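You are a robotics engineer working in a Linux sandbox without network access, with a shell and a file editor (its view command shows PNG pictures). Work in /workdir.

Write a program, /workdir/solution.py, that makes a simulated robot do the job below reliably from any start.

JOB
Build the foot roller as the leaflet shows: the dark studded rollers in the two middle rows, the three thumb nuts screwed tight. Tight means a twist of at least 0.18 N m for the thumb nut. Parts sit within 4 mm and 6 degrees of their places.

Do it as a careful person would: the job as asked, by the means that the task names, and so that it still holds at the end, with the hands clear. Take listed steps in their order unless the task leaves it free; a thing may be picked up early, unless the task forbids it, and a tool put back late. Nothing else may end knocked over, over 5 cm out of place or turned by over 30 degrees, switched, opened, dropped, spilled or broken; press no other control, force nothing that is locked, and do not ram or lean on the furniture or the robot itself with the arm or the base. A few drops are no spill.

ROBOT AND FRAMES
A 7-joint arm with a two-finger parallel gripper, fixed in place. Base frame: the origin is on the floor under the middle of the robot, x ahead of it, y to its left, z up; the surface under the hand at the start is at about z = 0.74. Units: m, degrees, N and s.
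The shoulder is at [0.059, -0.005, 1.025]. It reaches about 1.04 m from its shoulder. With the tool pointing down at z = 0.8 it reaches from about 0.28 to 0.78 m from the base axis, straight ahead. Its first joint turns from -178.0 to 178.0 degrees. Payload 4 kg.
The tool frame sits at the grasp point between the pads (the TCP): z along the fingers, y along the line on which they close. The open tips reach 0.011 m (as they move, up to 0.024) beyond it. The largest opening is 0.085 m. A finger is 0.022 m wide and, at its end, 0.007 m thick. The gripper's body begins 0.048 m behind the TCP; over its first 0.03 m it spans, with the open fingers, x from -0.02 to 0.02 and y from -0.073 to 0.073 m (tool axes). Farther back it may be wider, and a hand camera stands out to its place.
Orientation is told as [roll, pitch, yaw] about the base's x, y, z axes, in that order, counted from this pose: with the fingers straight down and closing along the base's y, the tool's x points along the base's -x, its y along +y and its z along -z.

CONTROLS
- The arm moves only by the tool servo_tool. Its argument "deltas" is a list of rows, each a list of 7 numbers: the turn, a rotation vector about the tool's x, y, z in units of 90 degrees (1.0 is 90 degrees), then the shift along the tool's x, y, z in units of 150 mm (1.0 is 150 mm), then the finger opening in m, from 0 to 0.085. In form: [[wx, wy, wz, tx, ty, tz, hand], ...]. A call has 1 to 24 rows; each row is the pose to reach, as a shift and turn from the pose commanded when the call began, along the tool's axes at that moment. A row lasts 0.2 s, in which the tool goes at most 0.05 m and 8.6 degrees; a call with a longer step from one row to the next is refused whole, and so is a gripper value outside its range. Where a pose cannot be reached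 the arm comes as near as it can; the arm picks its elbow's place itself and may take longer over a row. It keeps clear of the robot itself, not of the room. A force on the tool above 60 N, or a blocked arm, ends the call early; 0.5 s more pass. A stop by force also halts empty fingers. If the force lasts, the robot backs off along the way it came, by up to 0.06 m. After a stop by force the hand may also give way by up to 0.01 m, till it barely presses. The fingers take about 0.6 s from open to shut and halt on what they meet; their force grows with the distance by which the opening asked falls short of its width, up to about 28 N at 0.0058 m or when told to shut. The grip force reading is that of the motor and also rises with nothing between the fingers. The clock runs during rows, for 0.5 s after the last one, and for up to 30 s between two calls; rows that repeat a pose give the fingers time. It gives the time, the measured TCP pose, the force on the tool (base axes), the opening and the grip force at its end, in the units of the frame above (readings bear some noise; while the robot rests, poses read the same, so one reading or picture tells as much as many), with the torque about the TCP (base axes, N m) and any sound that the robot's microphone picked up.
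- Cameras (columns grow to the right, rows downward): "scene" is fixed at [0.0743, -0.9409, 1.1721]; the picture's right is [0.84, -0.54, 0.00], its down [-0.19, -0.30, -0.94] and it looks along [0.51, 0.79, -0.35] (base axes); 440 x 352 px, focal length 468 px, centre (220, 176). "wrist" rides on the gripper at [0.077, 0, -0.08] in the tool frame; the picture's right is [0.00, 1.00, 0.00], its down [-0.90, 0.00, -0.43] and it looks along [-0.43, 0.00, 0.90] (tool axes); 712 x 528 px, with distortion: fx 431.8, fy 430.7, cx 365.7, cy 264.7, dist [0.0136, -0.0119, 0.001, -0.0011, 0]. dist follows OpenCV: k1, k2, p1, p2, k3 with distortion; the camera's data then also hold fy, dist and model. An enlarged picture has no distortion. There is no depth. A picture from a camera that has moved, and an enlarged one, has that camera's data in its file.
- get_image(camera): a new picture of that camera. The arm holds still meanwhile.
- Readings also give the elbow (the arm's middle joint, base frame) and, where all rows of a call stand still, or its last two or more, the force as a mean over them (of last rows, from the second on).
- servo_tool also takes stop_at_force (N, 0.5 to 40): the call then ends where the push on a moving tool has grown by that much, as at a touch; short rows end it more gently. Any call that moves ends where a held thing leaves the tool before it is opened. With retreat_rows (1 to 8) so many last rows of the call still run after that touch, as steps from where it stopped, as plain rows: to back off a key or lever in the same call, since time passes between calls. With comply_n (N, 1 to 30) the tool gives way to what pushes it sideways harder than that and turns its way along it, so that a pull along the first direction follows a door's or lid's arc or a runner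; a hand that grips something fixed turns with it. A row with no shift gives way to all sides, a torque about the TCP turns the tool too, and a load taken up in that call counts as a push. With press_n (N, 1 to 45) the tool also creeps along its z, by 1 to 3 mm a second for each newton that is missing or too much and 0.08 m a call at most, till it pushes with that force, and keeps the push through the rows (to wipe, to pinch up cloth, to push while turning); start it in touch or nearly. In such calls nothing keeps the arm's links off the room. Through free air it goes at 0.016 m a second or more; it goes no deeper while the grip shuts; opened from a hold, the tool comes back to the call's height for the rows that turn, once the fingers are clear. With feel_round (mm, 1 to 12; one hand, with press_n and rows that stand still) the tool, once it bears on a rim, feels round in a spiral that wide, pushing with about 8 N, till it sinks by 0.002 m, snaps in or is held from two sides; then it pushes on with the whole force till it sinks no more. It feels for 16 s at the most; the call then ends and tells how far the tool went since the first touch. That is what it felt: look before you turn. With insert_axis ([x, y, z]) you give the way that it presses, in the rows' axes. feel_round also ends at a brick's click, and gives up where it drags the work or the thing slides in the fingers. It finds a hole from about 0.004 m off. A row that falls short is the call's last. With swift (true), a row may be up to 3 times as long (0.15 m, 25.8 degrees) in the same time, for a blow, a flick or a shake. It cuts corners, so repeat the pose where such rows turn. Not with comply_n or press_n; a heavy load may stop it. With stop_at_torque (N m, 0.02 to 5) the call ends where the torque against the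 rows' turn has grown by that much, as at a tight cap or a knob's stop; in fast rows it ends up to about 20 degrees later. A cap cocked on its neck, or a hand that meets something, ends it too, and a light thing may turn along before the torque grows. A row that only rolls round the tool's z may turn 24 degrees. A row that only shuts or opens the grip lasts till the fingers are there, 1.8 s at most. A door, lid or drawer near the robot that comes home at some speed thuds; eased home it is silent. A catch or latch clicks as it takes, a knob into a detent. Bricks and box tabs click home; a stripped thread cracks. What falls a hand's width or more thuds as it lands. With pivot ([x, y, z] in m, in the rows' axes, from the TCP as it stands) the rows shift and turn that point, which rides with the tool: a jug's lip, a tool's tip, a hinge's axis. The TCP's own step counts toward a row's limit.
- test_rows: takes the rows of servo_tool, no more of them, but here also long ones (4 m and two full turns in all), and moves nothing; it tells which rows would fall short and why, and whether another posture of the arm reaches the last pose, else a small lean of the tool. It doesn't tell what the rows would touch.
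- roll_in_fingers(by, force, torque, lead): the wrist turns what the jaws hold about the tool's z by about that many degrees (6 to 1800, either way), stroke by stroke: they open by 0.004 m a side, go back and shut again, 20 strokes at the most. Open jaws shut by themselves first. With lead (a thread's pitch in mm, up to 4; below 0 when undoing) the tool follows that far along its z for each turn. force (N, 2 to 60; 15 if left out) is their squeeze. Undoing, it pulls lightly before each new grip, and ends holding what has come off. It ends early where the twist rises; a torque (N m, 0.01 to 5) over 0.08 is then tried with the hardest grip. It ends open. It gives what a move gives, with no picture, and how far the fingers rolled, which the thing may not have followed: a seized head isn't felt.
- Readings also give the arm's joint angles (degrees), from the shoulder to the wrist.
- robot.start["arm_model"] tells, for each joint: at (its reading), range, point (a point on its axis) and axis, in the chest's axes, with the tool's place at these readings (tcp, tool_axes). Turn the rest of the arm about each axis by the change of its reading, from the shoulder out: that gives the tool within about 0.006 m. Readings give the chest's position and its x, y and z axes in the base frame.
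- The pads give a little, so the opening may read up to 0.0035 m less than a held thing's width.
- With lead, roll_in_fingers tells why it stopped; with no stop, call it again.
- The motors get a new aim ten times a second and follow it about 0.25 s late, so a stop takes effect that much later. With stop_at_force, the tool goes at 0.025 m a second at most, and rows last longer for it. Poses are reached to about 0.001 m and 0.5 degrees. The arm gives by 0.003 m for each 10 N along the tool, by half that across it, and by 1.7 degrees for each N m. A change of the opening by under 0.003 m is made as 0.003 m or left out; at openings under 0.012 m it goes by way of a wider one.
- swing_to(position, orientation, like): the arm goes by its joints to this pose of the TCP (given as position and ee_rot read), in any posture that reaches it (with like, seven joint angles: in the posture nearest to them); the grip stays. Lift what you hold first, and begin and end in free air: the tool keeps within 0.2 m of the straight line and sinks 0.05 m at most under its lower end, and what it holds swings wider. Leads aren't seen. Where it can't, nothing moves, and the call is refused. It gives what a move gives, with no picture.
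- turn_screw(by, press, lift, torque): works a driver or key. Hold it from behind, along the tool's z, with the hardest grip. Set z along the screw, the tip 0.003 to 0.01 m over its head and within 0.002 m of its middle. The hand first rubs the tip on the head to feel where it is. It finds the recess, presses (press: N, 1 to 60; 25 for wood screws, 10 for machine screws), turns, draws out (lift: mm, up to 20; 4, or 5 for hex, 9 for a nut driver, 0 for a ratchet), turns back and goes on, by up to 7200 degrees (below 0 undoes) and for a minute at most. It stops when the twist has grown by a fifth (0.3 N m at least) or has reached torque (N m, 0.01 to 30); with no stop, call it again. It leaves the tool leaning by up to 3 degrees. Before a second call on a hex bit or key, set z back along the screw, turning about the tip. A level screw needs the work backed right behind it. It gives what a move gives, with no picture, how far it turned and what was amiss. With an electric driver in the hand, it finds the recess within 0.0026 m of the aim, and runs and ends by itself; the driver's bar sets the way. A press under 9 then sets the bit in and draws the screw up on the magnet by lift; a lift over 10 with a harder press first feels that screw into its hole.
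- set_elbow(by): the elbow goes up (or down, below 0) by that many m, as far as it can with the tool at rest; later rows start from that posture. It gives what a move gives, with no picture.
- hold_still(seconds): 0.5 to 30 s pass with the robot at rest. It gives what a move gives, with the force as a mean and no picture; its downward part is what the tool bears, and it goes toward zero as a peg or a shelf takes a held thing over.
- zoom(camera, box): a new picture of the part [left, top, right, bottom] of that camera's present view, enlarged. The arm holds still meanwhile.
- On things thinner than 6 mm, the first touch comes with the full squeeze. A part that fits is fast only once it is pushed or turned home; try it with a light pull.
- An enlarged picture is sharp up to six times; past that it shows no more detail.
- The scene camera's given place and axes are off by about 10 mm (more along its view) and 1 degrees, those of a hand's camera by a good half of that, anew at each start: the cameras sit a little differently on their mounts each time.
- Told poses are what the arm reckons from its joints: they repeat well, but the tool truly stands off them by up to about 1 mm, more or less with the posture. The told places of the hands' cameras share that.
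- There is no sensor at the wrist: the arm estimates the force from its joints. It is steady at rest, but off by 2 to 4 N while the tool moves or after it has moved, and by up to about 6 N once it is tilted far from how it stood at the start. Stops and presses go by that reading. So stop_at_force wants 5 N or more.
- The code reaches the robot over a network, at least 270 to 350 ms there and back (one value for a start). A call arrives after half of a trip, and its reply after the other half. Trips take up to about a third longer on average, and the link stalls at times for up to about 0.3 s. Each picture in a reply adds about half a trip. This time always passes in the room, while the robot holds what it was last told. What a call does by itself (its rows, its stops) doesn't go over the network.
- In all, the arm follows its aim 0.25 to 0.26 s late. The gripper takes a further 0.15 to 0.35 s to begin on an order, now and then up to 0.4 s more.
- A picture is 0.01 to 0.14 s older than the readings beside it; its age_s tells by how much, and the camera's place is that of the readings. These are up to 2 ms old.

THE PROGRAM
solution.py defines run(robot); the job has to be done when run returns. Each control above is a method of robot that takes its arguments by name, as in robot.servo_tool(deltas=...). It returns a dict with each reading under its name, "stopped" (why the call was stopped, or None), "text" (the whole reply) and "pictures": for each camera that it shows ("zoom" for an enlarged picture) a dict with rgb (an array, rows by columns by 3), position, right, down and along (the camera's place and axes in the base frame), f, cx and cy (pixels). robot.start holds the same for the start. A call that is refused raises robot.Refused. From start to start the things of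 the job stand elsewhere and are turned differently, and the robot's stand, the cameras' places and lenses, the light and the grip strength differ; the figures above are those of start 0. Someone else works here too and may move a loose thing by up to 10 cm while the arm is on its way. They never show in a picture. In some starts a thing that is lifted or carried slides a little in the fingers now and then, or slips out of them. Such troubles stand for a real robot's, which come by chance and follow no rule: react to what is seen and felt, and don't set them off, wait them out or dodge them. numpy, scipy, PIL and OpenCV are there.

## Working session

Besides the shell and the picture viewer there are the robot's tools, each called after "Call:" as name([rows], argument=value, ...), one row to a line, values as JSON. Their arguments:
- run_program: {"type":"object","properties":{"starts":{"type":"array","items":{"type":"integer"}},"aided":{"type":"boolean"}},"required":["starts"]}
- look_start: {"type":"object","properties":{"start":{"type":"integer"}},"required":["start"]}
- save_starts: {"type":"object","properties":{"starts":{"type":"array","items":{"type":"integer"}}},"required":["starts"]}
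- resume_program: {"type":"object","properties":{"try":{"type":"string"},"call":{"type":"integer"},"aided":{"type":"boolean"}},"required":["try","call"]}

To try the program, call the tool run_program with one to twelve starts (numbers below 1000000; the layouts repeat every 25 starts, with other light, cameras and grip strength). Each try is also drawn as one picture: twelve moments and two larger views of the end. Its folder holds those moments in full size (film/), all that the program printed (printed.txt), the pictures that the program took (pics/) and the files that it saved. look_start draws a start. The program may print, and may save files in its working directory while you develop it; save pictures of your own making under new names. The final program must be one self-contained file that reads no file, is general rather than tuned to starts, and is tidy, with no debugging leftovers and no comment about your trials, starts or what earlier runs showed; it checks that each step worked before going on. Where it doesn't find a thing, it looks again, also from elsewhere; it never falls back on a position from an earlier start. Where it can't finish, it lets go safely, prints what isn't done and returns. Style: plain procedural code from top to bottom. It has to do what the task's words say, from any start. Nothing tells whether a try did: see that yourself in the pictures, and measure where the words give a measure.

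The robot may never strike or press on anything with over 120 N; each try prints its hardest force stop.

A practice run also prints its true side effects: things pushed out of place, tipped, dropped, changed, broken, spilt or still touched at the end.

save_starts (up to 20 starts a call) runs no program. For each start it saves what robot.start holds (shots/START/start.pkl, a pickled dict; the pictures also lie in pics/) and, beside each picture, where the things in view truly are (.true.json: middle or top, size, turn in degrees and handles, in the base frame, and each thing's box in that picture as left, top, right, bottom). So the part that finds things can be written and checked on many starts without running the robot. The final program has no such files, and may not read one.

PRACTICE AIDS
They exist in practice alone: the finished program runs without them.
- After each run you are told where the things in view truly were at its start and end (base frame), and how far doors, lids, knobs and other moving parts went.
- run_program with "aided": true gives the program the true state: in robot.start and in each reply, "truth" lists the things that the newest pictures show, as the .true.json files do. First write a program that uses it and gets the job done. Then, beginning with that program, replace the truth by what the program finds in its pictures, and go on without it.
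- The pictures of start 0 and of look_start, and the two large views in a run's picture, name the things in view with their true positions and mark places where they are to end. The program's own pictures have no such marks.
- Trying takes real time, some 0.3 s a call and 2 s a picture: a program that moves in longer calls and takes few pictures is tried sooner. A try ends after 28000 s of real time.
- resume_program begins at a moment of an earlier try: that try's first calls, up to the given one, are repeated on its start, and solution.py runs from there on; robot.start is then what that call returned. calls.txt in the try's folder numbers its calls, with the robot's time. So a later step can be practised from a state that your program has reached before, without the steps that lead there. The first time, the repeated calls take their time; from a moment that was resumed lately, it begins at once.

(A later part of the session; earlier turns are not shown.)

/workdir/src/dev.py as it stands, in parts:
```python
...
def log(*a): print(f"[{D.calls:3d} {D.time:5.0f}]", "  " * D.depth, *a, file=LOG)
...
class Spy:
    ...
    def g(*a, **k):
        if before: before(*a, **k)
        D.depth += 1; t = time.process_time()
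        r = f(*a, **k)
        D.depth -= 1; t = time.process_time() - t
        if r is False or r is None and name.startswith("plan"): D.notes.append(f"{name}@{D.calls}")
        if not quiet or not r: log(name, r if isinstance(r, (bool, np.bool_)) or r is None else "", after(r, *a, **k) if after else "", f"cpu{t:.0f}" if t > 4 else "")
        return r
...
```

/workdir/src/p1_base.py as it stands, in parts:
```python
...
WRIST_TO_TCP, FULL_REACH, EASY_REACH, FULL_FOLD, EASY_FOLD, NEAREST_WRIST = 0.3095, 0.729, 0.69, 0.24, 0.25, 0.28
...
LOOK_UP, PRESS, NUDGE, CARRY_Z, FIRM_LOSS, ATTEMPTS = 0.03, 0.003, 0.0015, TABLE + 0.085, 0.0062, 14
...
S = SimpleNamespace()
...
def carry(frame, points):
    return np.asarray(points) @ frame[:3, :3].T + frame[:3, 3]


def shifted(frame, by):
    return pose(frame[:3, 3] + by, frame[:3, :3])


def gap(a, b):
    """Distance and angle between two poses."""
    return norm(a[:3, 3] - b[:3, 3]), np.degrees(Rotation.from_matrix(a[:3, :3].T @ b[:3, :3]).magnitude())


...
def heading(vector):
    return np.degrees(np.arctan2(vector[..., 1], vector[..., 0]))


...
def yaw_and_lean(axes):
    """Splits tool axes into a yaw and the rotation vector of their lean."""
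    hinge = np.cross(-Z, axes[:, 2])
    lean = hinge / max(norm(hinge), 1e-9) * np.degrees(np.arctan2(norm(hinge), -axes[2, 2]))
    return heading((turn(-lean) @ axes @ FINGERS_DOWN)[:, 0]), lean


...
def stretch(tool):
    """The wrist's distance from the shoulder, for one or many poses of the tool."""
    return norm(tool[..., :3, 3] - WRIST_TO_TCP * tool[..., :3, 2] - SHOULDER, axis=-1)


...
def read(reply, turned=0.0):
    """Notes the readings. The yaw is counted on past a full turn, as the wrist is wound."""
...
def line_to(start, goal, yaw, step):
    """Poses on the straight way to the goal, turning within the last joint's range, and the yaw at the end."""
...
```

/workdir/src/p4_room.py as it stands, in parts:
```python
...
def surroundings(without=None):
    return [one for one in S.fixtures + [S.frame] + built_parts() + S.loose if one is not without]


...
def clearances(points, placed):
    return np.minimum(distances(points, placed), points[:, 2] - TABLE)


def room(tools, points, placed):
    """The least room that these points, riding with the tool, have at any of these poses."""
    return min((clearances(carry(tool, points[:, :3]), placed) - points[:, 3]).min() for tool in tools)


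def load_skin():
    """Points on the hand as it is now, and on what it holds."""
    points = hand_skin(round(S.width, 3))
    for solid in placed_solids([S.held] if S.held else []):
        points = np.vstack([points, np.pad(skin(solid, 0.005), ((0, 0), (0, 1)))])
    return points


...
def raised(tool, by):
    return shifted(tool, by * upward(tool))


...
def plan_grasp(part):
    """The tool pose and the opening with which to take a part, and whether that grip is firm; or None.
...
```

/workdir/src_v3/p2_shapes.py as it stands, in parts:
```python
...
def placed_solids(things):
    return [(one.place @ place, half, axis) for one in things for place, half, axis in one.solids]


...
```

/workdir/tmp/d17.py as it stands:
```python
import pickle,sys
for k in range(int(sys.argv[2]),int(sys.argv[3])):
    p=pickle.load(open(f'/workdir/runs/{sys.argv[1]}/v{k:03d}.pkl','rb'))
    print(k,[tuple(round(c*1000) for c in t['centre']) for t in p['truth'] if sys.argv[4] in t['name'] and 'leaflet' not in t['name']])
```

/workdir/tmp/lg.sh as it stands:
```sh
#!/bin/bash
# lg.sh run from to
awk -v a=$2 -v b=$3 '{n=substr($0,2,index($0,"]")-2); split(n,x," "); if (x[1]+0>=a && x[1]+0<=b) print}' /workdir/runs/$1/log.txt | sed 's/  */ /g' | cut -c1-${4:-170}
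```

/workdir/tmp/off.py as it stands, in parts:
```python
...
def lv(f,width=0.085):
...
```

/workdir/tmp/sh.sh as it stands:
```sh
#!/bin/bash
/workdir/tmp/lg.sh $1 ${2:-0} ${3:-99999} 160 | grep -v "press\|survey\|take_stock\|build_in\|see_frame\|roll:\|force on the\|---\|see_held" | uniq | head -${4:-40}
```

Call:
run_program(starts=[38,67,68,69,72,88], aided=true)

```text
start 38: the program ran to its end; ended at 1824 s after 685 calls; force stops 0; side effects: none; picture: runs/043_start38/film.png
truly, at the start (base frame, m): foot roller frame middle [0.64, -0.2, 0.774], turned -90.0 degrees; ribbed roller middle [0.552, 0.154, 0.762], turned -90.0 degrees; ribbed roller middle [0.614, 0.026, 0.762], turned -90.0 degrees; studded roller middle [0.552, 0.026, 0.762], turned -90.0 degrees; studded roller middle [0.676, 0.154, 0.762], turned -90.0 degrees; studded roller middle [0.676, 0.026, 0.762], turned -90.0 degrees; studded roller middle [0.738, 0.026, 0.762], turned -90.0 degrees; ribbed roller middle [0.614, 0.154, 0.762], turned -90.0 degrees; ribbed roller middle [0.738, 0.154, 0.762], turned -90.0 degrees; cover rail middle [0.645, -0.4, 0.762], turned -90.0 degrees; cover rail middle [0.645, -0.452, 0.762], turned -90.0 degrees; cover rail middle [0.645, -0.504, 0.762], turned -90.0 degrees; thumb nut middle [0.438, -0.481, 0.748], turned 141.0 degrees; thumb nut middle [0.398, -0.239, 0.748], turned 57.0 degrees; thumb nut middle [0.872, -0.46, 0.748], turned -154.0 degrees
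truly, at the end (base frame, m): foot roller frame middle [0.638, -0.2, 0.774], turned -90.0 degrees; ribbed roller middle [0.561, -0.26, 0.773], turned -90.0 degrees; ribbed roller middle [0.56, -0.141, 0.773], turned -90.0 degrees; studded roller middle [0.613, -0.26, 0.773], turned -90.0 degrees; studded roller middle [0.665, -0.26, 0.773], turned -89.0 degrees; studded roller middle [0.611, -0.141, 0.773], turned -90.0 degrees; studded roller middle [0.665, -0.141, 0.773], turned -90.0 degrees; ribbed roller middle [0.717, -0.26, 0.773], turned -90.0 degrees; ribbed roller middle [0.717, -0.141, 0.773], turned -90.0 degrees; cover rail middle [0.638, -0.081, 0.789], turned -90.0 degrees; cover rail middle [0.638, -0.2, 0.789], turned -90.0 degrees; cover rail middle [0.638, -0.318, 0.789], turned -90.0 degrees; thumb nut middle [0.638, -0.2, 0.807], turned 120.0 degrees; thumb nut middle [0.638, -0.081, 0.807], turned 39.0 degrees; thumb nut middle [0.639, -0.318, 0.807], turned 177.0 degrees; roller tray middle [0.645, 0.09, 0.748], turned -90.0 degrees
The foot roller is built.
notes:  | pics 71 calls 685 cpu 82

start 67: the program ran to its end; ended at 1674 s after 600 calls; force stops 0; side effects: none; picture: runs/043_start67/film.png
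truly, at the start (base frame, m): foot roller frame middle [0.64, -0.05, 0.774], turned -90.0 degrees; ribbed roller middle [0.552, 0.304, 0.762], turned -90.0 degrees; ribbed roller middle [0.614, 0.176, 0.762], turned -90.0 degrees; studded roller middle [0.552, 0.176, 0.762], turned -90.0 degrees; studded roller middle [0.676, 0.304, 0.762], turned -90.0 degrees; studded roller middle [0.676, 0.176, 0.762], turned -90.0 degrees; studded roller middle [0.738, 0.176, 0.762], turned -90.0 degrees; ribbed roller middle [0.614, 0.304, 0.762], turned -90.0 degrees; ribbed roller middle [0.738, 0.304, 0.762], turned -90.0 degrees; cover rail middle [0.481, -0.211, 0.75], turned -9.0 degrees; cover rail middle [0.645, -0.302, 0.762], turned -90.0 degrees; cover rail middle [0.645, -0.354, 0.762], turned -90.0 degrees; thumb nut middle [0.472, -0.361, 0.748], turned -11.0 degrees; thumb nut middle [0.625, -0.246, 0.754], turned -147.0 degrees; thumb nut middle [0.835, -0.335, 0.748], turned -124.0 degrees; roller tray middle [0.645, 0.24, 0.748], turned -90.0 degrees
truly, at the end (base frame, m): foot roller frame middle [0.635, -0.051, 0.774], turned -91.0 degrees; ribbed roller middle [0.557, -0.109, 0.773], turned -91.0 degrees; ribbed roller middle [0.558, 0.01, 0.773], turned -91.0 degrees; studded roller middle [0.609, -0.109, 0.773], turned -91.0 degrees; studded roller middle [0.661, -0.111, 0.773], turned -91.0 degrees; studded roller middle [0.61, 0.009, 0.773], turned -90.0 degrees; studded roller middle [0.662, 0.008, 0.773], turned -90.0 degrees; ribbed roller middle [0.713, -0.11, 0.773], turned -91.0 degrees; ribbed roller middle [0.714, 0.007, 0.773], turned -91.0 degrees; cover rail middle [0.636, 0.068, 0.789], turned -91.0 degrees; cover rail middle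 [0.635, -0.05, 0.789], turned -91.0 degrees; cover rail middle [0.634, -0.169, 0.789], turned -91.0 degrees; thumb nut middle [0.634, -0.169, 0.807], turned -34.0 degrees; thumb nut middle [0.637, 0.068, 0.807], turned -166.0 degrees; thumb nut middle [0.635, -0.051, 0.807], turned -168.0 degrees; foot roller leaflet middle [0.877, -0.05, 0.873], turned -90.0 degrees
The foot roller is built.
notes:  | pics 58 calls 600 cpu 64

start 68: the program ran to its end; ended at 2157 s after 861 calls; force stops 0; side effects: none; picture: runs/043_start68/film.png
truly, at the start (base frame, m): foot roller frame middle [0.629, -0.099, 0.774], turned -89.0 degrees; ribbed roller middle [0.552, 0.254, 0.762], turned -90.0 degrees; ribbed roller middle [0.614, 0.126, 0.762], turned -90.0 degrees; studded roller middle [0.552, 0.126, 0.762], turned -90.0 degrees; studded roller middle [0.676, 0.254, 0.762], turned -90.0 degrees; studded roller middle [0.676, 0.126, 0.762], turned -90.0 degrees; studded roller middle [0.738, 0.126, 0.762], turned -90.0 degrees; ribbed roller middle [0.614, 0.254, 0.762], turned -90.0 degrees; ribbed roller middle [0.738, 0.254, 0.762], turned -90.0 degrees; cover rail middle [0.645, -0.3, 0.762], turned -90.0 degrees; cover rail middle [0.645, -0.352, 0.762], turned -90.0 degrees; cover rail middle [0.645, -0.404, 0.762], turned -90.0 degrees; thumb nut middle [0.414, -0.239, 0.748], turned 146.0 degrees; thumb nut middle [0.428, -0.397, 0.748], turned 77.0 degrees; thumb nut middle [0.739, -0.603, 0.748], turned -47.0 degrees; roller tray middle [0.645, 0.19, 0.748], turned -90.0 degrees
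truly, at the end (base frame, m): foot roller frame middle [0.627, -0.099, 0.774], turned -88.0 degrees; ribbed roller middle [0.552, -0.16, 0.773], turned -88.0 degrees; ribbed roller middle [0.548, -0.041, 0.773], turned -88.0 degrees; studded roller middle [0.6, -0.041, 0.773], turned -88.0 degrees; studded roller middle [0.656, -0.158, 0.773], turned -88.0 degrees; studded roller middle [0.652, -0.039, 0.773], turned -88.0 degrees; studded roller middle [0.604, -0.159, 0.773], turned -88.0 degrees; ribbed roller middle [0.707, -0.156, 0.773], turned -88.0 degrees; ribbed roller middle [0.704, -0.038, 0.773], turned -89.0 degrees; cover rail middle [0.625, 0.02, 0.789], turned -88.0 degrees; cover rail middle [0.628, -0.099, 0.789], turned -88.0 degrees; cover rail middle [0.631, -0.217, 0.789], turned -88.0 degrees; thumb nut middle [0.624, 0.02, 0.807], turned 142.0 degrees; thumb nut middle [0.627, -0.099, 0.807], turned 45.0 degrees; thumb nut middle [0.631, -0.217, 0.807], turned -82.0 degrees; foot roller leaflet middle [0.878, -0.1, 0.873], turned -90.0 degrees
The foot roller is built.
notes: travel@275 insert@275 travel@332 insert@332 pick@420 travel@718 insert@718 | pics 104 calls 861 cpu 159

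start 69: the program ran to its end; ended at 1618 s after 600 calls; force stops 0; side effects: none; picture: runs/043_start69/film.png
truly, at the start (base frame, m): foot roller frame middle [0.632, -0.106, 0.774], turned -89.0 degrees; ribbed roller middle [0.552, 0.254, 0.762], turned -90.0 degrees; ribbed roller middle [0.614, 0.126, 0.762], turned -90.0 degrees; studded roller middle [0.552, 0.126, 0.762], turned -90.0 degrees; studded roller middle [0.676, 0.254, 0.762], turned -90.0 degrees; studded roller middle [0.676, 0.126, 0.762], turned -90.0 degrees; studded roller middle [0.738, 0.126, 0.762], turned -90.0 degrees; ribbed roller middle [0.614, 0.254, 0.762], turned -90.0 degrees; ribbed roller middle [0.738, 0.254, 0.762], turned -90.0 degrees; cover rail middle [0.645, -0.3, 0.762], turned -90.0 degrees; cover rail middle [0.645, -0.352, 0.762], turned -90.0 degrees; cover rail middle [0.645, -0.404, 0.762], turned -90.0 degrees; thumb nut middle [0.44, -0.513, 0.748], turned 177.0 degrees; thumb nut middle [0.855, -0.557, 0.748], turned -83.0 degrees; thumb nut middle [0.842, -0.364, 0.748], turned 122.0 degrees; roller tray middle [0.645, 0.19, 0.748], turned -90.0 degrees
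truly, at the end (base frame, m): foot roller frame middle [0.63, -0.105, 0.774], turned -88.0 degrees; ribbed roller middle [0.553, -0.166, 0.773], turned -89.0 degrees; ribbed roller middle [0.55, -0.049, 0.773], turned -88.0 degrees; studded roller middle [0.602, -0.047, 0.773], turned -89.0 degrees; studded roller middle [0.657, -0.164, 0.773], turned -89.0 degrees; studded roller middle [0.654, -0.046, 0.773], turned -88.0 degrees; studded roller middle [0.605, -0.164, 0.773], turned -88.0 degrees; ribbed roller middle [0.709, -0.163, 0.773], turned -88.0 degrees; ribbed roller middle [0.706, -0.044, 0.773], turned -88.0 degrees; cover rail middle [0.626, 0.013, 0.789], turned -89.0 degrees; cover rail middle [0.629, -0.104, 0.789], turned -88.0 degrees; cover rail middle [0.633, -0.223, 0.789], turned -88.0 degrees; thumb nut middle [0.63, -0.105, 0.807], turned 161.0 degrees; thumb nut middle [0.633, -0.223, 0.807], turned -105.0 degrees; thumb nut middle [0.626, 0.014, 0.807], turned 100.0 degrees; foot roller leaflet middle [0.878, -0.1, 0.873], turned -90.0 degrees
The foot roller is built.
notes:  | pics 57 calls 600 cpu 63

start 72: the program ran to its end; ended at 2804 s after 1156 calls; force stops 0; side effects: none; picture: runs/043_start72/film.png
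truly, at the start (base frame, m): foot roller frame middle [0.625, -0.103, 0.774], turned -94.0 degrees; ribbed roller middle [0.552, 0.254, 0.762], turned -90.0 degrees; ribbed roller middle [0.614, 0.126, 0.762], turned -90.0 degrees; studded roller middle [0.552, 0.126, 0.762], turned -90.0 degrees; studded roller middle [0.676, 0.254, 0.762], turned -90.0 degrees; studded roller middle [0.676, 0.126, 0.762], turned -90.0 degrees; studded roller middle [0.738, 0.126, 0.762], turned -90.0 degrees; ribbed roller middle [0.614, 0.254, 0.762], turned -90.0 degrees; ribbed roller middle [0.738, 0.254, 0.762], turned -90.0 degrees; cover rail middle [0.645, -0.3, 0.762], turned -90.0 degrees; cover rail middle [0.645, -0.352, 0.762], turned -90.0 degrees; cover rail middle [0.645, -0.404, 0.762], turned -90.0 degrees; thumb nut middle [0.471, -0.313, 0.748], turned -103.0 degrees; thumb nut middle [0.845, -0.382, 0.748], turned 131.0 degrees; thumb nut middle [0.931, -0.372, 0.748], turned -48.0 degrees
truly, at the end (base frame, m): foot roller frame middle [0.624, -0.103, 0.774], turned -94.0 degrees; ribbed roller middle [0.542, -0.156, 0.773], turned -94.0 degrees; ribbed roller middle [0.55, -0.039, 0.773], turned -94.0 degrees; studded roller middle [0.603, -0.043, 0.773], turned -94.0 degrees; studded roller middle [0.647, -0.164, 0.773], turned -94.0 degrees; studded roller middle [0.655, -0.046, 0.773], turned -94.0 degrees; studded roller middle [0.594, -0.16, 0.773], turned -94.0 degrees; ribbed roller middle [0.698, -0.168, 0.773], turned -94.0 degrees; ribbed roller middle [0.707, -0.05, 0.773], turned -94.0 degrees; cover rail middle [0.633, 0.015, 0.789], turned -94.0 degrees; cover rail middle [0.625, -0.103, 0.789], turned -94.0 degrees; cover rail middle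 [0.616, -0.221, 0.789], turned -94.0 degrees; thumb nut middle [0.633, 0.015, 0.807], turned -126.0 degrees; thumb nut middle [0.624, -0.103, 0.807], turned 104.0 degrees; thumb nut middle [0.616, -0.221, 0.807], turned -66.0 degrees; foot roller leaflet middle [0.878, -0.1, 0.873], turned -90.0 degrees
The foot roller is built.
notes: pick@518 pick@561 pick@606 pick@699 pick@739 pick@779 pick@871 pick@912 pick@952 | pics 180 calls 1156 cpu 264

start 88: the program ran to its end; ended at 2467 s after 1183 calls; force stops 0; side effects: fr roller0 on the floor; picture: runs/043_start88/film.png
truly, at the start (base frame, m): foot roller frame middle [0.64, -0.2, 0.774], turned -90.0 degrees; ribbed roller middle [0.552, 0.154, 0.762], turned -90.0 degrees; ribbed roller middle [0.614, 0.026, 0.762], turned -90.0 degrees; studded roller middle [0.552, 0.026, 0.762], turned -90.0 degrees; studded roller middle [0.676, 0.154, 0.762], turned -90.0 degrees; studded roller middle [0.676, 0.026, 0.762], turned -90.0 degrees; studded roller middle [0.738, 0.026, 0.762], turned -90.0 degrees; ribbed roller middle [0.614, 0.154, 0.762], turned -90.0 degrees; ribbed roller middle [0.738, 0.154, 0.762], turned -90.0 degrees; cover rail middle [0.645, -0.4, 0.762], turned -90.0 degrees; cover rail middle [0.645, -0.452, 0.762], turned -90.0 degrees; cover rail middle [0.645, -0.504, 0.762], turned -90.0 degrees; thumb nut middle [0.438, -0.481, 0.748], turned 141.0 degrees; thumb nut middle [0.398, -0.239, 0.748], turned 57.0 degrees; thumb nut middle [0.872, -0.46, 0.748], turned -154.0 degrees
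truly, at the end (base frame, m): foot roller frame middle [0.64, -0.2, 0.774], turned -90.0 degrees; ribbed roller middle [0.561, -0.141, 0.773], turned -90.0 degrees; studded roller middle [0.614, -0.26, 0.773], turned -90.0 degrees; studded roller middle [0.666, -0.26, 0.773], turned -90.0 degrees; studded roller middle [0.614, -0.141, 0.773], turned -90.0 degrees; studded roller middle [0.666, -0.142, 0.773], turned -90.0 degrees; ribbed roller middle [0.562, -0.261, 0.773], turned -90.0 degrees; ribbed roller middle [0.718, -0.141, 0.773], turned -90.0 degrees; cover rail middle [0.645, -0.4, 0.762], turned -90.0 degrees; cover rail middle [0.645, -0.452, 0.762], turned -90.0 degrees; cover rail middle [0.645, -0.504, 0.762], turned -90.0 degrees; thumb nut middle [0.438, -0.481, 0.748], turned 141.0 degrees; thumb nut middle [0.398, -0.239, 0.748], turned 57.0 degrees; thumb nut middle [0.872, -0.46, 0.748], turned -154.0 degrees; roller tray middle [0.645, 0.09, 0.748], turned -90.0 degrees; foot roller leaflet middle [0.877, -0.2, 0.873], turned -90.0 degrees
Not done: 1 x ribbed roller not in place; 3 x cover rail not in place; 3 x thumb nut not in place.
notes: travel@245 insert@245 | pics 288 calls 1183 cpu 366
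```

```bash
cd /workdir; for r in $(ls -d runs/043_*); do echo $r; awk '/--- nut/{f=1} f' $r/log.txt | grep "BIAS\|feel_nut\|insert\|tighten\|plan_\|drag\|pick\|STOP.*-[0-9]*\.[0-9]\] 0\|travel\|Trace\|Error" | sed 's/  */ /g; s/j\[[^]]*\]//; s/STOP servo_tool in//' | cut -c1-110 | uniq -f2 | head -24; done
```

```text
runs/043_start38
[401 737] BIAS [3. 0. 3.5]
[409 750]  row 9: the force on the tool ch [0.6383, -0.0815, 0.8325] [3.1, -0.2, -3.8] 0.0255
[417 765] feel_nut hang 3.6 [588.3 -81.6 855.5] y171 l0 
[420 768] BIAS [0. 0. 3.5]
[433 792] feel_nut hang 3.9 [591.2 -80.8 854.7] y171 l0 
[436 796] BIAS [0. 0. 3.5]
[443 808] insert True [638.6 -81.3 832.6] y171 l0  off [-0.2 -0.4 3.7] 
[476 1049] tighten True 
[495 1084] BIAS [0. 0. 3.5]
[503 1097]  row 4: the force on the tool ch [0.638, -0.1996, 0.8335] [-1.0, -0.1, -0.7] 0.026
[506 1101] insert True [ 638.5 -199.6 833.8] y145 l0  off [-0.8 -0. 3.6] 
[532 1335] tighten True 
[551 1372] pick False w 0.0252 [ 856.2 -475.2 795.8] y-177 l64 firm False 
[621 1528] BIAS [3. 0. 0.]
[634 1553] feel_nut hang 0.8 [ 587. -317.9 854.8] y157 l0 
[637 1556] BIAS [3. 0. 0.]
[644 1568] insert True [ 639.4 -318.3 833.7] y156 l1  off [ 2.7 -0.9 0.7] 
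[680 1813] tighten True 
runs/043_start67
[403 761] BIAS [3. 0. 0.]
[416 786] feel_nut hang 0.2 [588.1 68.2 854.6] y174 l0 
[419 790] BIAS [3. 0. 0.]
[426 802] insert True [640.2 68.2 833.2] y174 l1  off [ 2.5 -0.3 0.1] 
[461 1049] tighten True 
[484 1092] BIAS [3. 0. 3.5]
[498 1114] insert True [628.5 -47.4 834.6] y162 l46  off [-0.4 -0.3 4.4] 
[531 1365] tighten True 
[549 1398] BIAS [0. 0. 3.5]
[557 1412]  row 5: the force on the tool ch [0.6344, -0.1685, 0.8332] [-0.9, -0.7, -0.1] 0.0251
[560 1416] insert True [ 635. -168.5 833.6] y177 l0  off [-1.4 -0.4 3.1] 
[595 1663] tighten True 
runs/043_start68
[572 1092] BIAS [0. 0. 3.5]
[583 1109] insert True [626.3 19.7 835.7] y175 l0  off [-0.2 0.4 5.9] 
[618 1352] tighten True 
[640 1390] BIAS [3. 0. 0.]
[653 1414] feel_nut hang 0.5 [ 576.3 -100.4 855.4] y155 l0 
[656 1418] BIAS [3. 0. 0.]
[663 1429] insert True [629. -99.4 834.1] y155 l0  off [ 2.7 -0.3 0.8] 
[699 1673] tighten True 
[718 1705]  row 5: the held thing left the [0.7308, -0.5977, 0.8477] [1.7, -2.2, -0.2] 0.0
[718 1705] travel False [ 624. -211.6 857.2] y143 l46 at [ 730.7 -598.2 848.2] y144 l46 
[718 1705] insert False [ 730.7 -598.2 848.2] y144 l46  off [ 95.3 -389.5 16.3] 
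[779 1831] BIAS [3. 0. 3.5]
[786 1842]  row 8: the force on the tool ch [0.6237, -0.2093, 0.8373] [2.9, -2.0, -1.8] 0.026
[791 1851]  row 10: the force on the tool c [0.573, -0.2114, 0.8277] [3.2, -2.6, -0.6] 0.026
[794 1856] feel_nut hang 4.3 [ 573.6 -211. 857. ] y122 l46 
[797 1860] BIAS [0. 0. 3.5]
[802 1868]  row 8: the force on the tool ch [0.6267, -0.2097, 0.8354] [1.7, -3.0, -2.1] 0.026
[810 1883] feel_nut hang 4.3 [ 578.2 -211.5 856.3] y122 l47 
[813 1886] BIAS [0. 0. 3.5]
[820 1898] insert True [ 626. -210. 833.8] y122 l47  off [-0.7 -0.4 4.3] 
[856 2147] tighten True 
runs/043_start69
[406 719] BIAS [3. 0. 3.5]
[420 739] insert True [615.9 11.5 834. ] y-170 l46  off [-2.6 1. 3.8] 
[460 999] tighten True 
[483 1039] BIAS [0. 0. 3.5]
[494 1056] insert True [ 630.4 -104.2 832.8] y113 l0  off [-0.5 -0.5 3.2] 
[527 1297] tighten True 
[547 1333] BIAS [3. 0. 0.]
[552 1342] insert True [ 624.5 -216. 832.4] y143 l58  off [ 1.7 -0.5 1.3] 
[595 1606] tighten True 
runs/043_start72
[409 722] BIAS [0. 0. 3.5]
[420 738] insert True [634.4 14.5 833. ] y170 l0  off [-0.4 -0. 4. ] 
[454 979] tighten True 
[478 1020] BIAS [3. 0. 0.]
[485 1031] insert True [ 614.6 -102. 834.1] y170 l46  off [ 1.8 -0.1 0.9] 
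[515 1270] tighten True 
[518 1274] travel False [ 919.4 -373.5 796.9] y-177 l56 at [ 625. -104. 860.1] y149 l0 
[518 1274] pick False w 0.0352 [ 625. -104. 860.1] y149 l0 firm True 
[561 1362] travel False [ 918. -384.7 794.7] y175 l67 at [ 845. -368.6 875.3] y-180 l36 
[561 1362] pick False w 0.0562 [ 845. -368.6 875.3] y-180 l36 firm True 
[606 1455] travel False [ 920.6 -373.3 799.2] y-176 l55 at [ 844. -368.5 875.5] y-180 l36 
[606 1455] pick False w 0.0366 [ 844. -368.5 875.5] y-180 l36 firm True 
[647 1530] plan_drag [ 918.7 -375.3 778.7] y90 l60 way [-25. 0. 0.] 
[657 1567] drag None [ 893.5 -375. 810.2] y90 l60 
[699 1658] travel False [ 924.8 -374.9 794.9] y-177 l63 at [ 843.8 -388.5 859.5] y178 l46 
[699 1658] pick False w 0.0363 [ 843.8 -388.5 859.5] y178 l46 firm True 
[739 1744] travel False [ 924.4 -374.3 796. ] y-180 l63 at [ 844.1 -387.7 860.6] y178 l46 
[739 1744] pick False w 0.0355 [ 844.1 -387.7 860.6] y178 l46 firm True 
[779 1832] travel False [ 928.3 -386.5 796.9] y177 l59 at [ 843.2 -388.4 859.9] y178 l46 
[779 1832] pick False w 0.0559 [ 843.2 -388.4 859.9] y178 l46 firm True 
[818 1906] plan_drag [ 927.9 -376.5 778. ] y90 l60 way [-25. 0. 0.] 
[829 1944] drag None [ 902.9 -376.5 809. ] y90 l60 
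[871 2036] travel False [ 939.2 -373.4 797.3] y-179 l61 at [ 850.2 -388.2 859.8] y178 l46 
[871 2036] pick False w 0.0359 [ 850.2 -388.2 859.8] y178 l46 firm True 
runs/043_start88
```

```bash
cd /workdir && tmp/lg.sh 043_start88 222 300 | grep -v press | head -14; tmp/sh.sh 043_start72 900 1200 12;  python tmp/d17.py 043_start72 50 180 nut | uniq -f1 | cut -c1-120 | tail -8; tmp/lg.sh 043_start72 647 660; tmp/lg.sh 043_start68 572 584
```

```text
[223 413] insert True [ 717.8 -142.1 791.8] y-90 l0 j[-18. 65. -17. 47. 17. 70. 94.] off [ 0. -0. 0.5] 
[227 418] see_frame True v29 [-0. -0.2 -0.2 0. -0. -0. ] m 0.64/0.64 err [-0.2 -1.2 0.7] (tilt 0 yaw -90.0) 
[227 418] sits_right True [ 0. 0.1 0.4 -0.5 0.3 -0.3] m 0.62 err [-0. -1.2 0.4] (tilt 0 yaw -90.0) 
[227 418] --- ribbed [-78. -59.5 33. ]
[232 427] see_again True v30 [552.7 153.5 762.4] err [ 0.7 -0.5 0.4] (tilt 0 yaw -90.0) tool [552.7 152.9 810. ] y-90 l0 j[ 7. 44. -17. 90. 16. 49. 60.] 
[245 450] STOP servo_tool in row 8: the held thing left the [0.5556, 0.0201, 0.8583] [-0.1, -0.2, 2.4] 0.0
[245 450] travel False [ 561.3 -260.9 818.6] y-90 l0 at [556.3 20.1 858.4] y-90 l0 
[245 450] insert False [556.3 20.1 858.4] y-90 l0 j[-10. 38. -20. 91. 15. 53. 75.] off [281. 6.4 67.5] 
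[245 450] build_in None 
[247 454] put_aside None [556.6 19.7 889. ] y-90 l0 
[275 506] survey v37 missing [0, 1, 0, 0] least merit 0.56 cpu15
[285 537] examine None v40 at [ 850. -436.] -> 
[294 552] examine None v43 at [ 626. -632.] -> cpu4
[911 2112] examine None v142 at [ 948. -373.] -> nut[ 950.9 -373.8 749.5] ax[ -2. 1. 100.] zz1.00 m0.67/0.67 err [-0.1 -0.8 1.5] (tilt 0 yaw -50.0) cpu11
[912 2124] travel False [ 939.4 -373.3 796.8] y-180 l61 at [ 850.3 -388.4 859.5] y178 l46 
[912 2124] pick False w 0.0363 [ 850.3 -388.4 859.5] y178 l46 firm True 
[912 2124] put_aside None [ 850.3 -388.4 859.5] y178 l46 
[951 2198] examine None v152 at [ 948. -373.] -> nut[ 951.5 -373.9 748.3] ax[ -1. 2. 100.] zz1.00 m0.67/0.67 err [ 0.5 -0.9 0.3] (tilt 0 yaw -50.0) cpu11
[952 2211] travel False [ 939.1 -385.5 795.3] y178 l63 at [ 851.3 -388.2 860. ] y178 l46 
[952 2211] pick False w 0.0562 [ 851.3 -388.2 860. ] y178 l46 firm True 
[952 2211] put_aside None [ 851.3 -388.2 860. ] y178 l46 
[991 2284] examine None v162 at [ 948. -373.] -> nut[ 951.1 -373.9 749.1] ax[ -2. 1. 100.] zz1.00 m0.68/0.68 err [ 0.1 -0.9 1.1] (tilt 0 yaw -50.0) cpu12
[991 2284] plan_drag [ 938.5 -375.5 778.9] y90 l60 way [-25. 0. 0.] 
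[1002 2326] drag None [ 913.2 -375.7 810. ] y90 l60 
[1002 2326] put_aside None [ 913.2 -375.7 810. ] y90 l60 
123 [(633, 15, 807), (624, -103, 807), (951, -373, 748)]
163 [(633, 15, 807), (624, -103, 807), (962, -372, 748)]
174 [(633, 15, 807), (624, -103, 807), (618, -222, 837)]
175 [(633, 15, 807), (624, -103, 807), (613, -221, 833)]
176 [(633, 15, 807), (624, -103, 807), (613, -221, 831)]
177 [(633, 15, 807), (624, -103, 807), (618, -222, 832)]
178 [(633, 15, 807), (624, -103, 807), (618, -221, 832)]
179 [(633, 15, 807), (624, -103, 807), (615, -221, 813)]
[647 1530] examine None v82 at [ 927. -373.] -> nut[ 931.3 -373.7 748.9] ax[ -1. 2. 100.] zz1.00 m0.68/0.68 err [ 0.3 -1.7 0.9] (tilt 0 yaw -48.0) cpu11
[647 1530] take_stock None missing [0, 0, 0, 0] cpu14
[647 1530] --- nut [ 0. -119. 67.5]
[647 1530] plan_drag [ 918.7 -375.3 778.7] y90 l60 way [-25. 0. 0.] 
[654 1560] press [-4.1, 6.0, 8.7] [0.919, -0.3756, 0.7758]
[657 1567] drag None [ 893.5 -375. 810.2] y90 l60 
[657 1567] build_in None 
[657 1567] put_aside None [ 893.5 -375. 810.2] y90 l60 
[572 1092] BIAS [0. 0. 3.5]
[572 1092] see_held True v79 slid [ 0.2 -0.1 3.3 0. 0. -0. ] m 0.60/0.61 err [ 1.3 -0.5 4. ] (tilt 0 yaw 147.0) 
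[572 1092] see_frame True v79 [ 0.8 -0.1 -0.1 0. -0.1 0.1] m 0.58/0.58 err [ 0.8 -0.7 0.7] (tilt 0 yaw -89.0) 
[577 1100] STOP servo_tool in row 9: the force on the tool ch [0.6255, 0.0193, 0.8334] [0.7, -1.5, 1.4] 0.026
[578 1102] press [-1.9, -3.1, 6.6] [0.6255, 0.0193, 0.8334]
[580 1105] STOP servo_tool in row 4: the force on the tool ch [0.6276, 0.0208, 0.837] [2.3, -0.8, 4.2] 0.026
[581 1107] STOP servo_tool in row 4: the force on the tool ch [0.6273, 0.0212, 0.837] [1.7, -2.1, 0.3] 0.026
[582 1108] press [-0.3, -3.4, 2.9] [0.6261, 0.0199, 0.8354]
[583 1109] insert True [626.3 19.7 835.7] y175 l0 j[ 13. 47. 21. 77. -18. 59. 7.] off [-0.2 0.4 5.9] 
```

View /workdir/runs/043_start88/film.png

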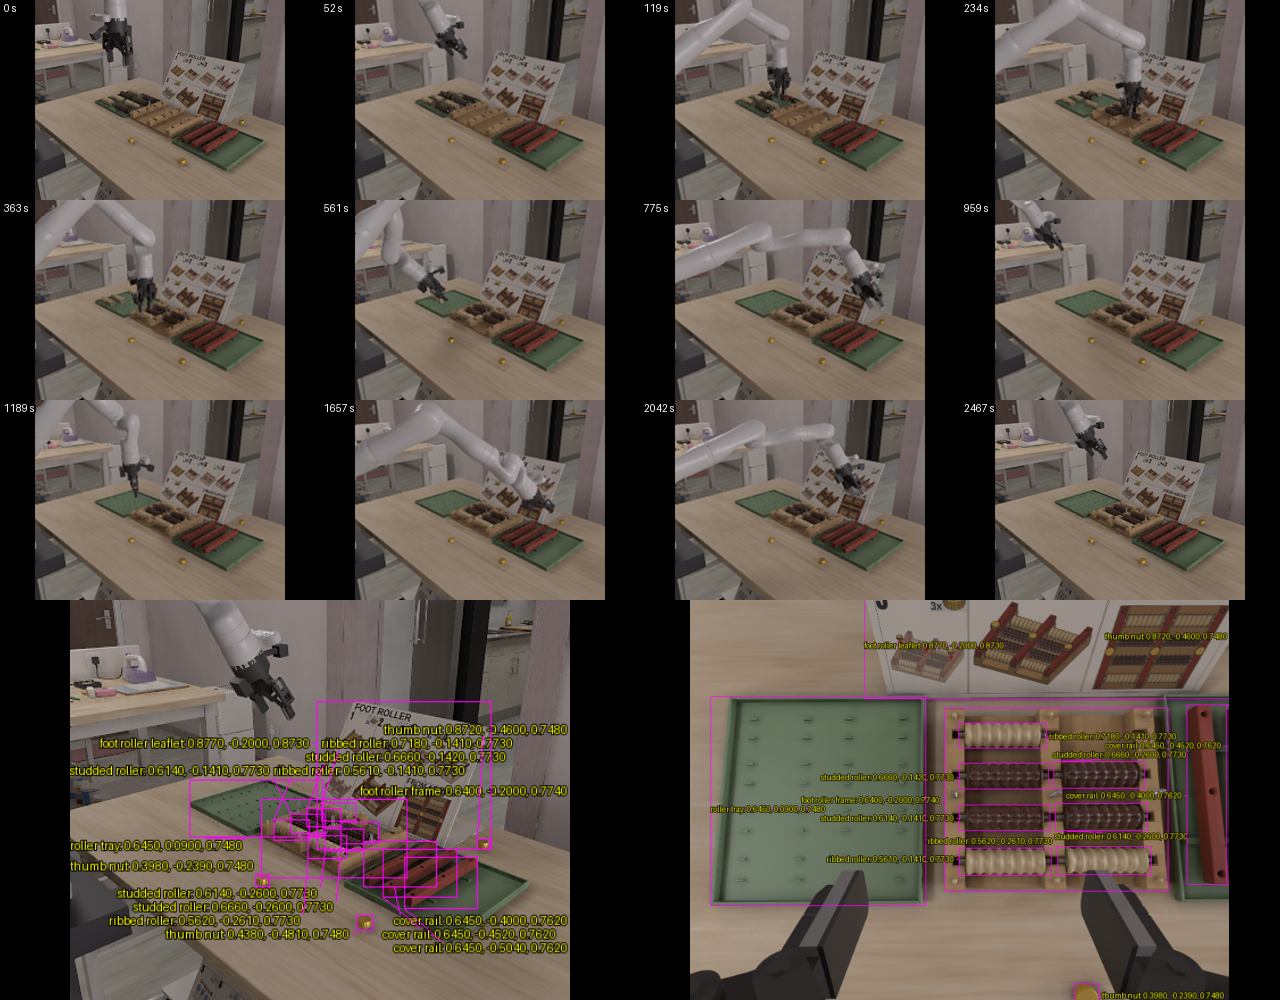

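```bash
cd /workdir && cat > tmp/drops.py <<'E'
import re,glob,pickle,numpy as np
rows=[]
for f in sorted(glob.glob('runs/0[1-9][0-9]_*/log.txt')):
    L=open(f).read().split('\n'); kind=None
    for i,l in enumerate(L):
        if ' --- ' in l: kind=l.split('---')[1].split()[0]
        if kind in('studded','ribbed') and 'STOP' in l and ('thing left' in l or 'STRESS' in l):
            p=eval(re.search(r'\[0\.[^\]]*\]',l).group(0))
            nxt=next((m for m in L[i:] if 'take_stock' in m),'')
            ex=next((m for m in L[i:i+30] if 'examine' in m and '-> ' in m and ('stu[' in m or 'rib[' in m)),'')
            q=re.search(r'(stu|rib)\[(.*?)\]',ex)
            lost='missing [0, 0' not in nxt
            rows.append((f[5:16],'S' if 'STRESS' in l else 'real',p,q and [round(float(x)) for x in q.group(2).split()],lost))
seen=set()
for r in rows:
    if r[1]=='real' or r[4]: print(*r)
print(len(rows),sum(r[4] for r in rows),sum(r[1]=='real' for r in rows))
E
python tmp/drops.py | cut -c1-90 | tail -50
cat > tmp/d36.py <<'E'
exec(open('/workdir/tmp/off.py').read())
import inspect
v=lv('/workdir/runs/043_start72/v053.pkl') 
n=53
while not (len(S.built)==12 and not S.held): n+=1; v=lv(f'/workdir/runs/043_start72/v{n:03d}.pkl')
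print(n,len(S.built),[(p.kind,p.place[:3,3]) for p in S.loose],S.tool[:3,3],S.fixtures[0].place[:3,3]*1000)
E
python tmp/d36.py; tmp/lg.sh 043_start72 515 518
```

```text
014_start15 real [0.554, 0.102, 0.8741] None True
014_start20 real [0.6246, 0.2246, 0.8113] None True
014_start23 real [0.6655, -0.0422, 0.8738] None True
016_start20 real [0.7496, 0.221, 0.8523] [749, 224, 762] False
016_start20 real [0.5624, 0.3532, 0.8433] [562, 352, 762] False
016_start20 real [0.6445, 0.2656, 0.8592] [658, 292, 762] False
016_start23 real [0.6136, 0.2543, 0.8104] [615, 253, 762] False
017_start15 real [0.7262, 0.0202, 0.8612] [725, 54, 767] False
018_start32 real [0.6762, 0.2057, 0.8592] [701, 203, 763] False
022_start16 real [0.6663, 0.0536, 0.859] [672, 113, 781] False
023_start33 real [0.6208, -0.0427, 0.859] [552, -54, 770] False
023_start33 real [0.614, 0.2557, 0.8597] [529, 260, 763] False
023_start36 S [0.5454, -0.1855, 0.8607] None True
023_start39 real [0.7102, -0.0262, 0.8298] [688, -31, 780] False
023_start39 real [0.6896, -0.0242, 0.8301] [689, -31, 780] False
035_start46 real [0.739, 0.0267, 0.8591] [738, 25, 762] False
035_start46 real [0.6762, 0.1553, 0.854] [676, 154, 762] False
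035_start46 real [0.6139, 0.0257, 0.8594] [615, 26, 762] False
035_start46 real [0.6135, 0.154, 0.8596] [663, 86, 762] False
036_start49 real [0.7388, 0.2506, 0.8122] [740, 256, 762] False
036_start54 real [0.6758, 0.1521, 0.8587] [676, 182, 762] False
036_start55 real [0.7389, 0.1259, 0.8077] [738, 126, 763] False
040_start65 real [0.7379, 0.0768, 0.81] [738, 77, 762] False
043_start68 real [0.6425, 0.1287, 0.858] [704, 167, 762] False
043_start68 real [0.704, 0.1203, 0.8596] [730, 177, 763] False
043_start88 real [0.5556, 0.0201, 0.8583] None True
88 5 25
[515 1270] tighten True 
[517 1271] see_frame True v52 [-0.3 -0.3 -0.2 0. 0.1 0. ] m 0.53/0.53 err [ 1.1 -0.6 0.4] (tilt 0 yaw -94.0) 
[517 1271] sits_right True [ 0.1 -0.6 1.4 0.2 0.2 -0. ] m 0.66 err [ 1.1 -0.7 0.4] (tilt 0 yaw 104.0) 
[517 1271] --- nut [ 0. -119. 67.5]
[518 1274] travel False [ 919.4 -373.5 796.9] y-177 l56 at [ 625. -104. 860.1] y149 l0 
[518 1274] pick False w 0.0352 [ 625. -104. 860.1] y149 l0 firm True 
[518 1274] build_in None 
[518 1274] put_aside None [ 625. -104. 860.1] y149 l0 Traceback (most recent call last):
  File "/workdir/tmp/d36.py", line 5, in <module>
    while not (len(S.built)==12 and not S.held): n+=1; v=lv(f'/workdir/runs/043_start72/v{n:03d}.pkl')
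                                                         ~~^^^^^^^^^^^^^^^^^^^^^^^^^^^^^^^^^^^^^^^^^^^
  File "<string>", line 11, in lv
FileNotFoundError: [Errno 2] No such file or directory: '/workdir/runs/043_start72/v181.pkl'
```

```bash
cd /workdir && cat > tmp/d36.py <<'E'
exec(open('/workdir/tmp/off.py').read())
v=lv('/workdir/runs/043_start72/v052.pkl'); S.built=lv('/workdir/runs/043_start72/v053.pkl') and S.built; b=S.built
v=lv('/workdir/runs/043_start72/v052.pkl'); S.built=b
print(len(S.built),[(p.kind,p.place[:3,3]) for p in S.loose],S.tool[:3,3],S.fixtures[0].place[:3,3]*1000)
p=S.loose[0]; g=plan_grasp(p); print(g.tool[:3,3]*1000,yaw_and_lean(g.tool[:3,:3]),g.opening,stretch(g.tool))
goal=raised(g.tool,LOOK_UP); S.width=g.opening
points, placed = load_skin(), placed_solids(surroundings())
ends = [(end, room([end], points, placed)) for end in (S.tool, goal)]; print([e[1] for e in ends], room([g.tool],points,placed_solids(surroundings(p))))
out_=[]
for up, back, out in sorted(product((0, 0.02, 0.05, 0.1, 0.2), (0, 0.05, 0.1, 0.2), (0, 0.04)), key=sum):
    corners = []
    for end in (S.tool, goal):
        over = shifted(end, max(0, CARRY_Z + up - carry(end, points[:, :3])[:, 2].min()) * Z)
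        over[1, 3] += out * np.sign(end[1, 3] - S.frame.place[1, 3])
        corners.append([over, shifted(over, -back * end[:3, 2] * (1, 1, 0) - back * X / 2)][:1 + (back > 0)])
    route=corners[0] + corners[1][::-1] + [goal]
    way, start, yaw = [], S.tool, S.yaw
    for corner in route:
        leg, yaw = line_to(start, corner, yaw, 0.012); way, start = way + leg, corner
    st=stretch(np.array(way))
    l=[min(0.012, *[left + 0.1 * gap(end, t)[0] for end, left in ends])-room([t],points,placed) for t in way]
    out_.append((round(max(max(l),st.max()-FULL_REACH,FULL_FOLD-st.min())*1000,1),up,back,out,round(max(l)*1000,1),(way[np.argmax(l)][:3,3]*1000).round().tolist(),round(st.max(),3),round(st.min(),3)))
for o in sorted(out_)[:8]: print(*o)
E
python tmp/d36.py
```

```text
13 [('nut', array([ 0.93, -0.37,  0.75]))] [ 0.62 -0.1   0.86] [ 879.73 -100.89  740.  ]
[ 919.39 -373.55  766.95] (np.float64(-176.9903473041668), array([  2.92, -55.93,   0.  ])) 0.036 0.7216091540445427
[np.float64(0.021884992499507053), np.float64(0.004060937884129258)] 0.005169403258456051
9.7 0.1 0.05 0 9.7 [919.0, -374.0, 820.0] 0.723 0.595
9.7 0.1 0.1 0 9.7 [919.0, -374.0, 820.0] 0.723 0.57
9.7 0.1 0.2 0 9.7 [919.0, -374.0, 820.0] 0.723 0.5
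9.8 0.02 0.05 0 9.8 [919.0, -374.0, 820.0] 0.719 0.573
9.8 0.02 0.1 0 9.8 [919.0, -374.0, 820.0] 0.719 0.545
9.8 0.02 0.2 0 9.8 [919.0, -374.0, 820.0] 0.719 0.475
9.8 0.05 0.05 0 9.8 [919.0, -374.0, 841.0] 0.719 0.581
9.8 0.05 0.1 0 9.8 [919.0, -374.0, 841.0] 0.719 0.553
```

```bash
cd /workdir && cat >> tmp/d36.py <<'E'
print(heading(S.fixtures[0].place[:3,0]))
for dz in (0,0.01,0.02,0.03,0.05,0.08,0.12):
    T=shifted(goal,dz*Z); W=carry(T,points[:,:3]); d=clearances(W,placed)-points[:,3]; i=d.argmin(); print(dz,round(d[i]*1000,1),(points[i]*1000).round(),(W[i]*1000).round())
for dz in (0.01,0.02,0.04,0.06,0.08,0.12,0.16):
    T=shifted(goal,-dz*goal[:3,2]); W=carry(T,points[:,:3]); d=clearances(W,placed)-points[:,3]; i=d.argmin(); print('ax',dz,round(d[i]*1000,1),(points[i]*1000).round(),(W[i]*1000).round())
E
python tmp/d36.py | tail -15; grep -h "see_again.* 93[0-9]\.\|see_again.* 92[0-9]\." runs/0[1-3]*/log.txt | sed 's/  */ /g' | cut -c1-170 | tail -5
```

```text
-0.08230307288024608
0 4.1 [ -9. -64. -76.   1.] [ 848. -313.  832.]
0.01 -0.2 [ -9. -68. -75.   1.] [ 849. -309.  841.]
0.02 -3.4 [  9. -68. -75.   1.] [ 859. -308.  866.]
0.03 -3.1 [  9. -68. -75.   1.] [ 859. -308.  876.]
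0.05 0.2 [  9. -64. -64.   1.] [ 868. -312.  890.]
0.08 3.9 [  9. -60. -53.   1.] [ 877. -316.  914.]
0.12 10.2 [  9. -54. -37.   1.] [ 891. -321.  945.]
ax 0.01 -2.9 [  9. -68. -75.   1.] [ 851. -309.  852.]
ax 0.02 -0.7 [  9. -66. -69.   1.] [ 847. -311.  854.]
ax 0.04 5.6 [  9. -60. -53.   1.] [ 844. -317.  857.]
ax 0.06 12.6 [  9. -54. -37.   1.] [ 841. -324.  859.]
ax 0.08 18.6 [ 14. -51. -24.   1.] [ 838. -327.  867.]
ax 0.12 40.0 [ -27.  -27. -170.   10.] [ 663. -360.  937.]
ax 0.16 40.0 [ -27.  -27. -170.   10.] [ 630. -362.  959.]
[1047 2465] see_again True v166 [ 931.3 -371.7 749.7] err [0.3 0.3 1.7] (tilt 0 yaw -48.0) tool [ 920.1 -371.7 796.4] y-176 l65 j[-41. 86. -32. 35. -49. 21. 97.] 
```

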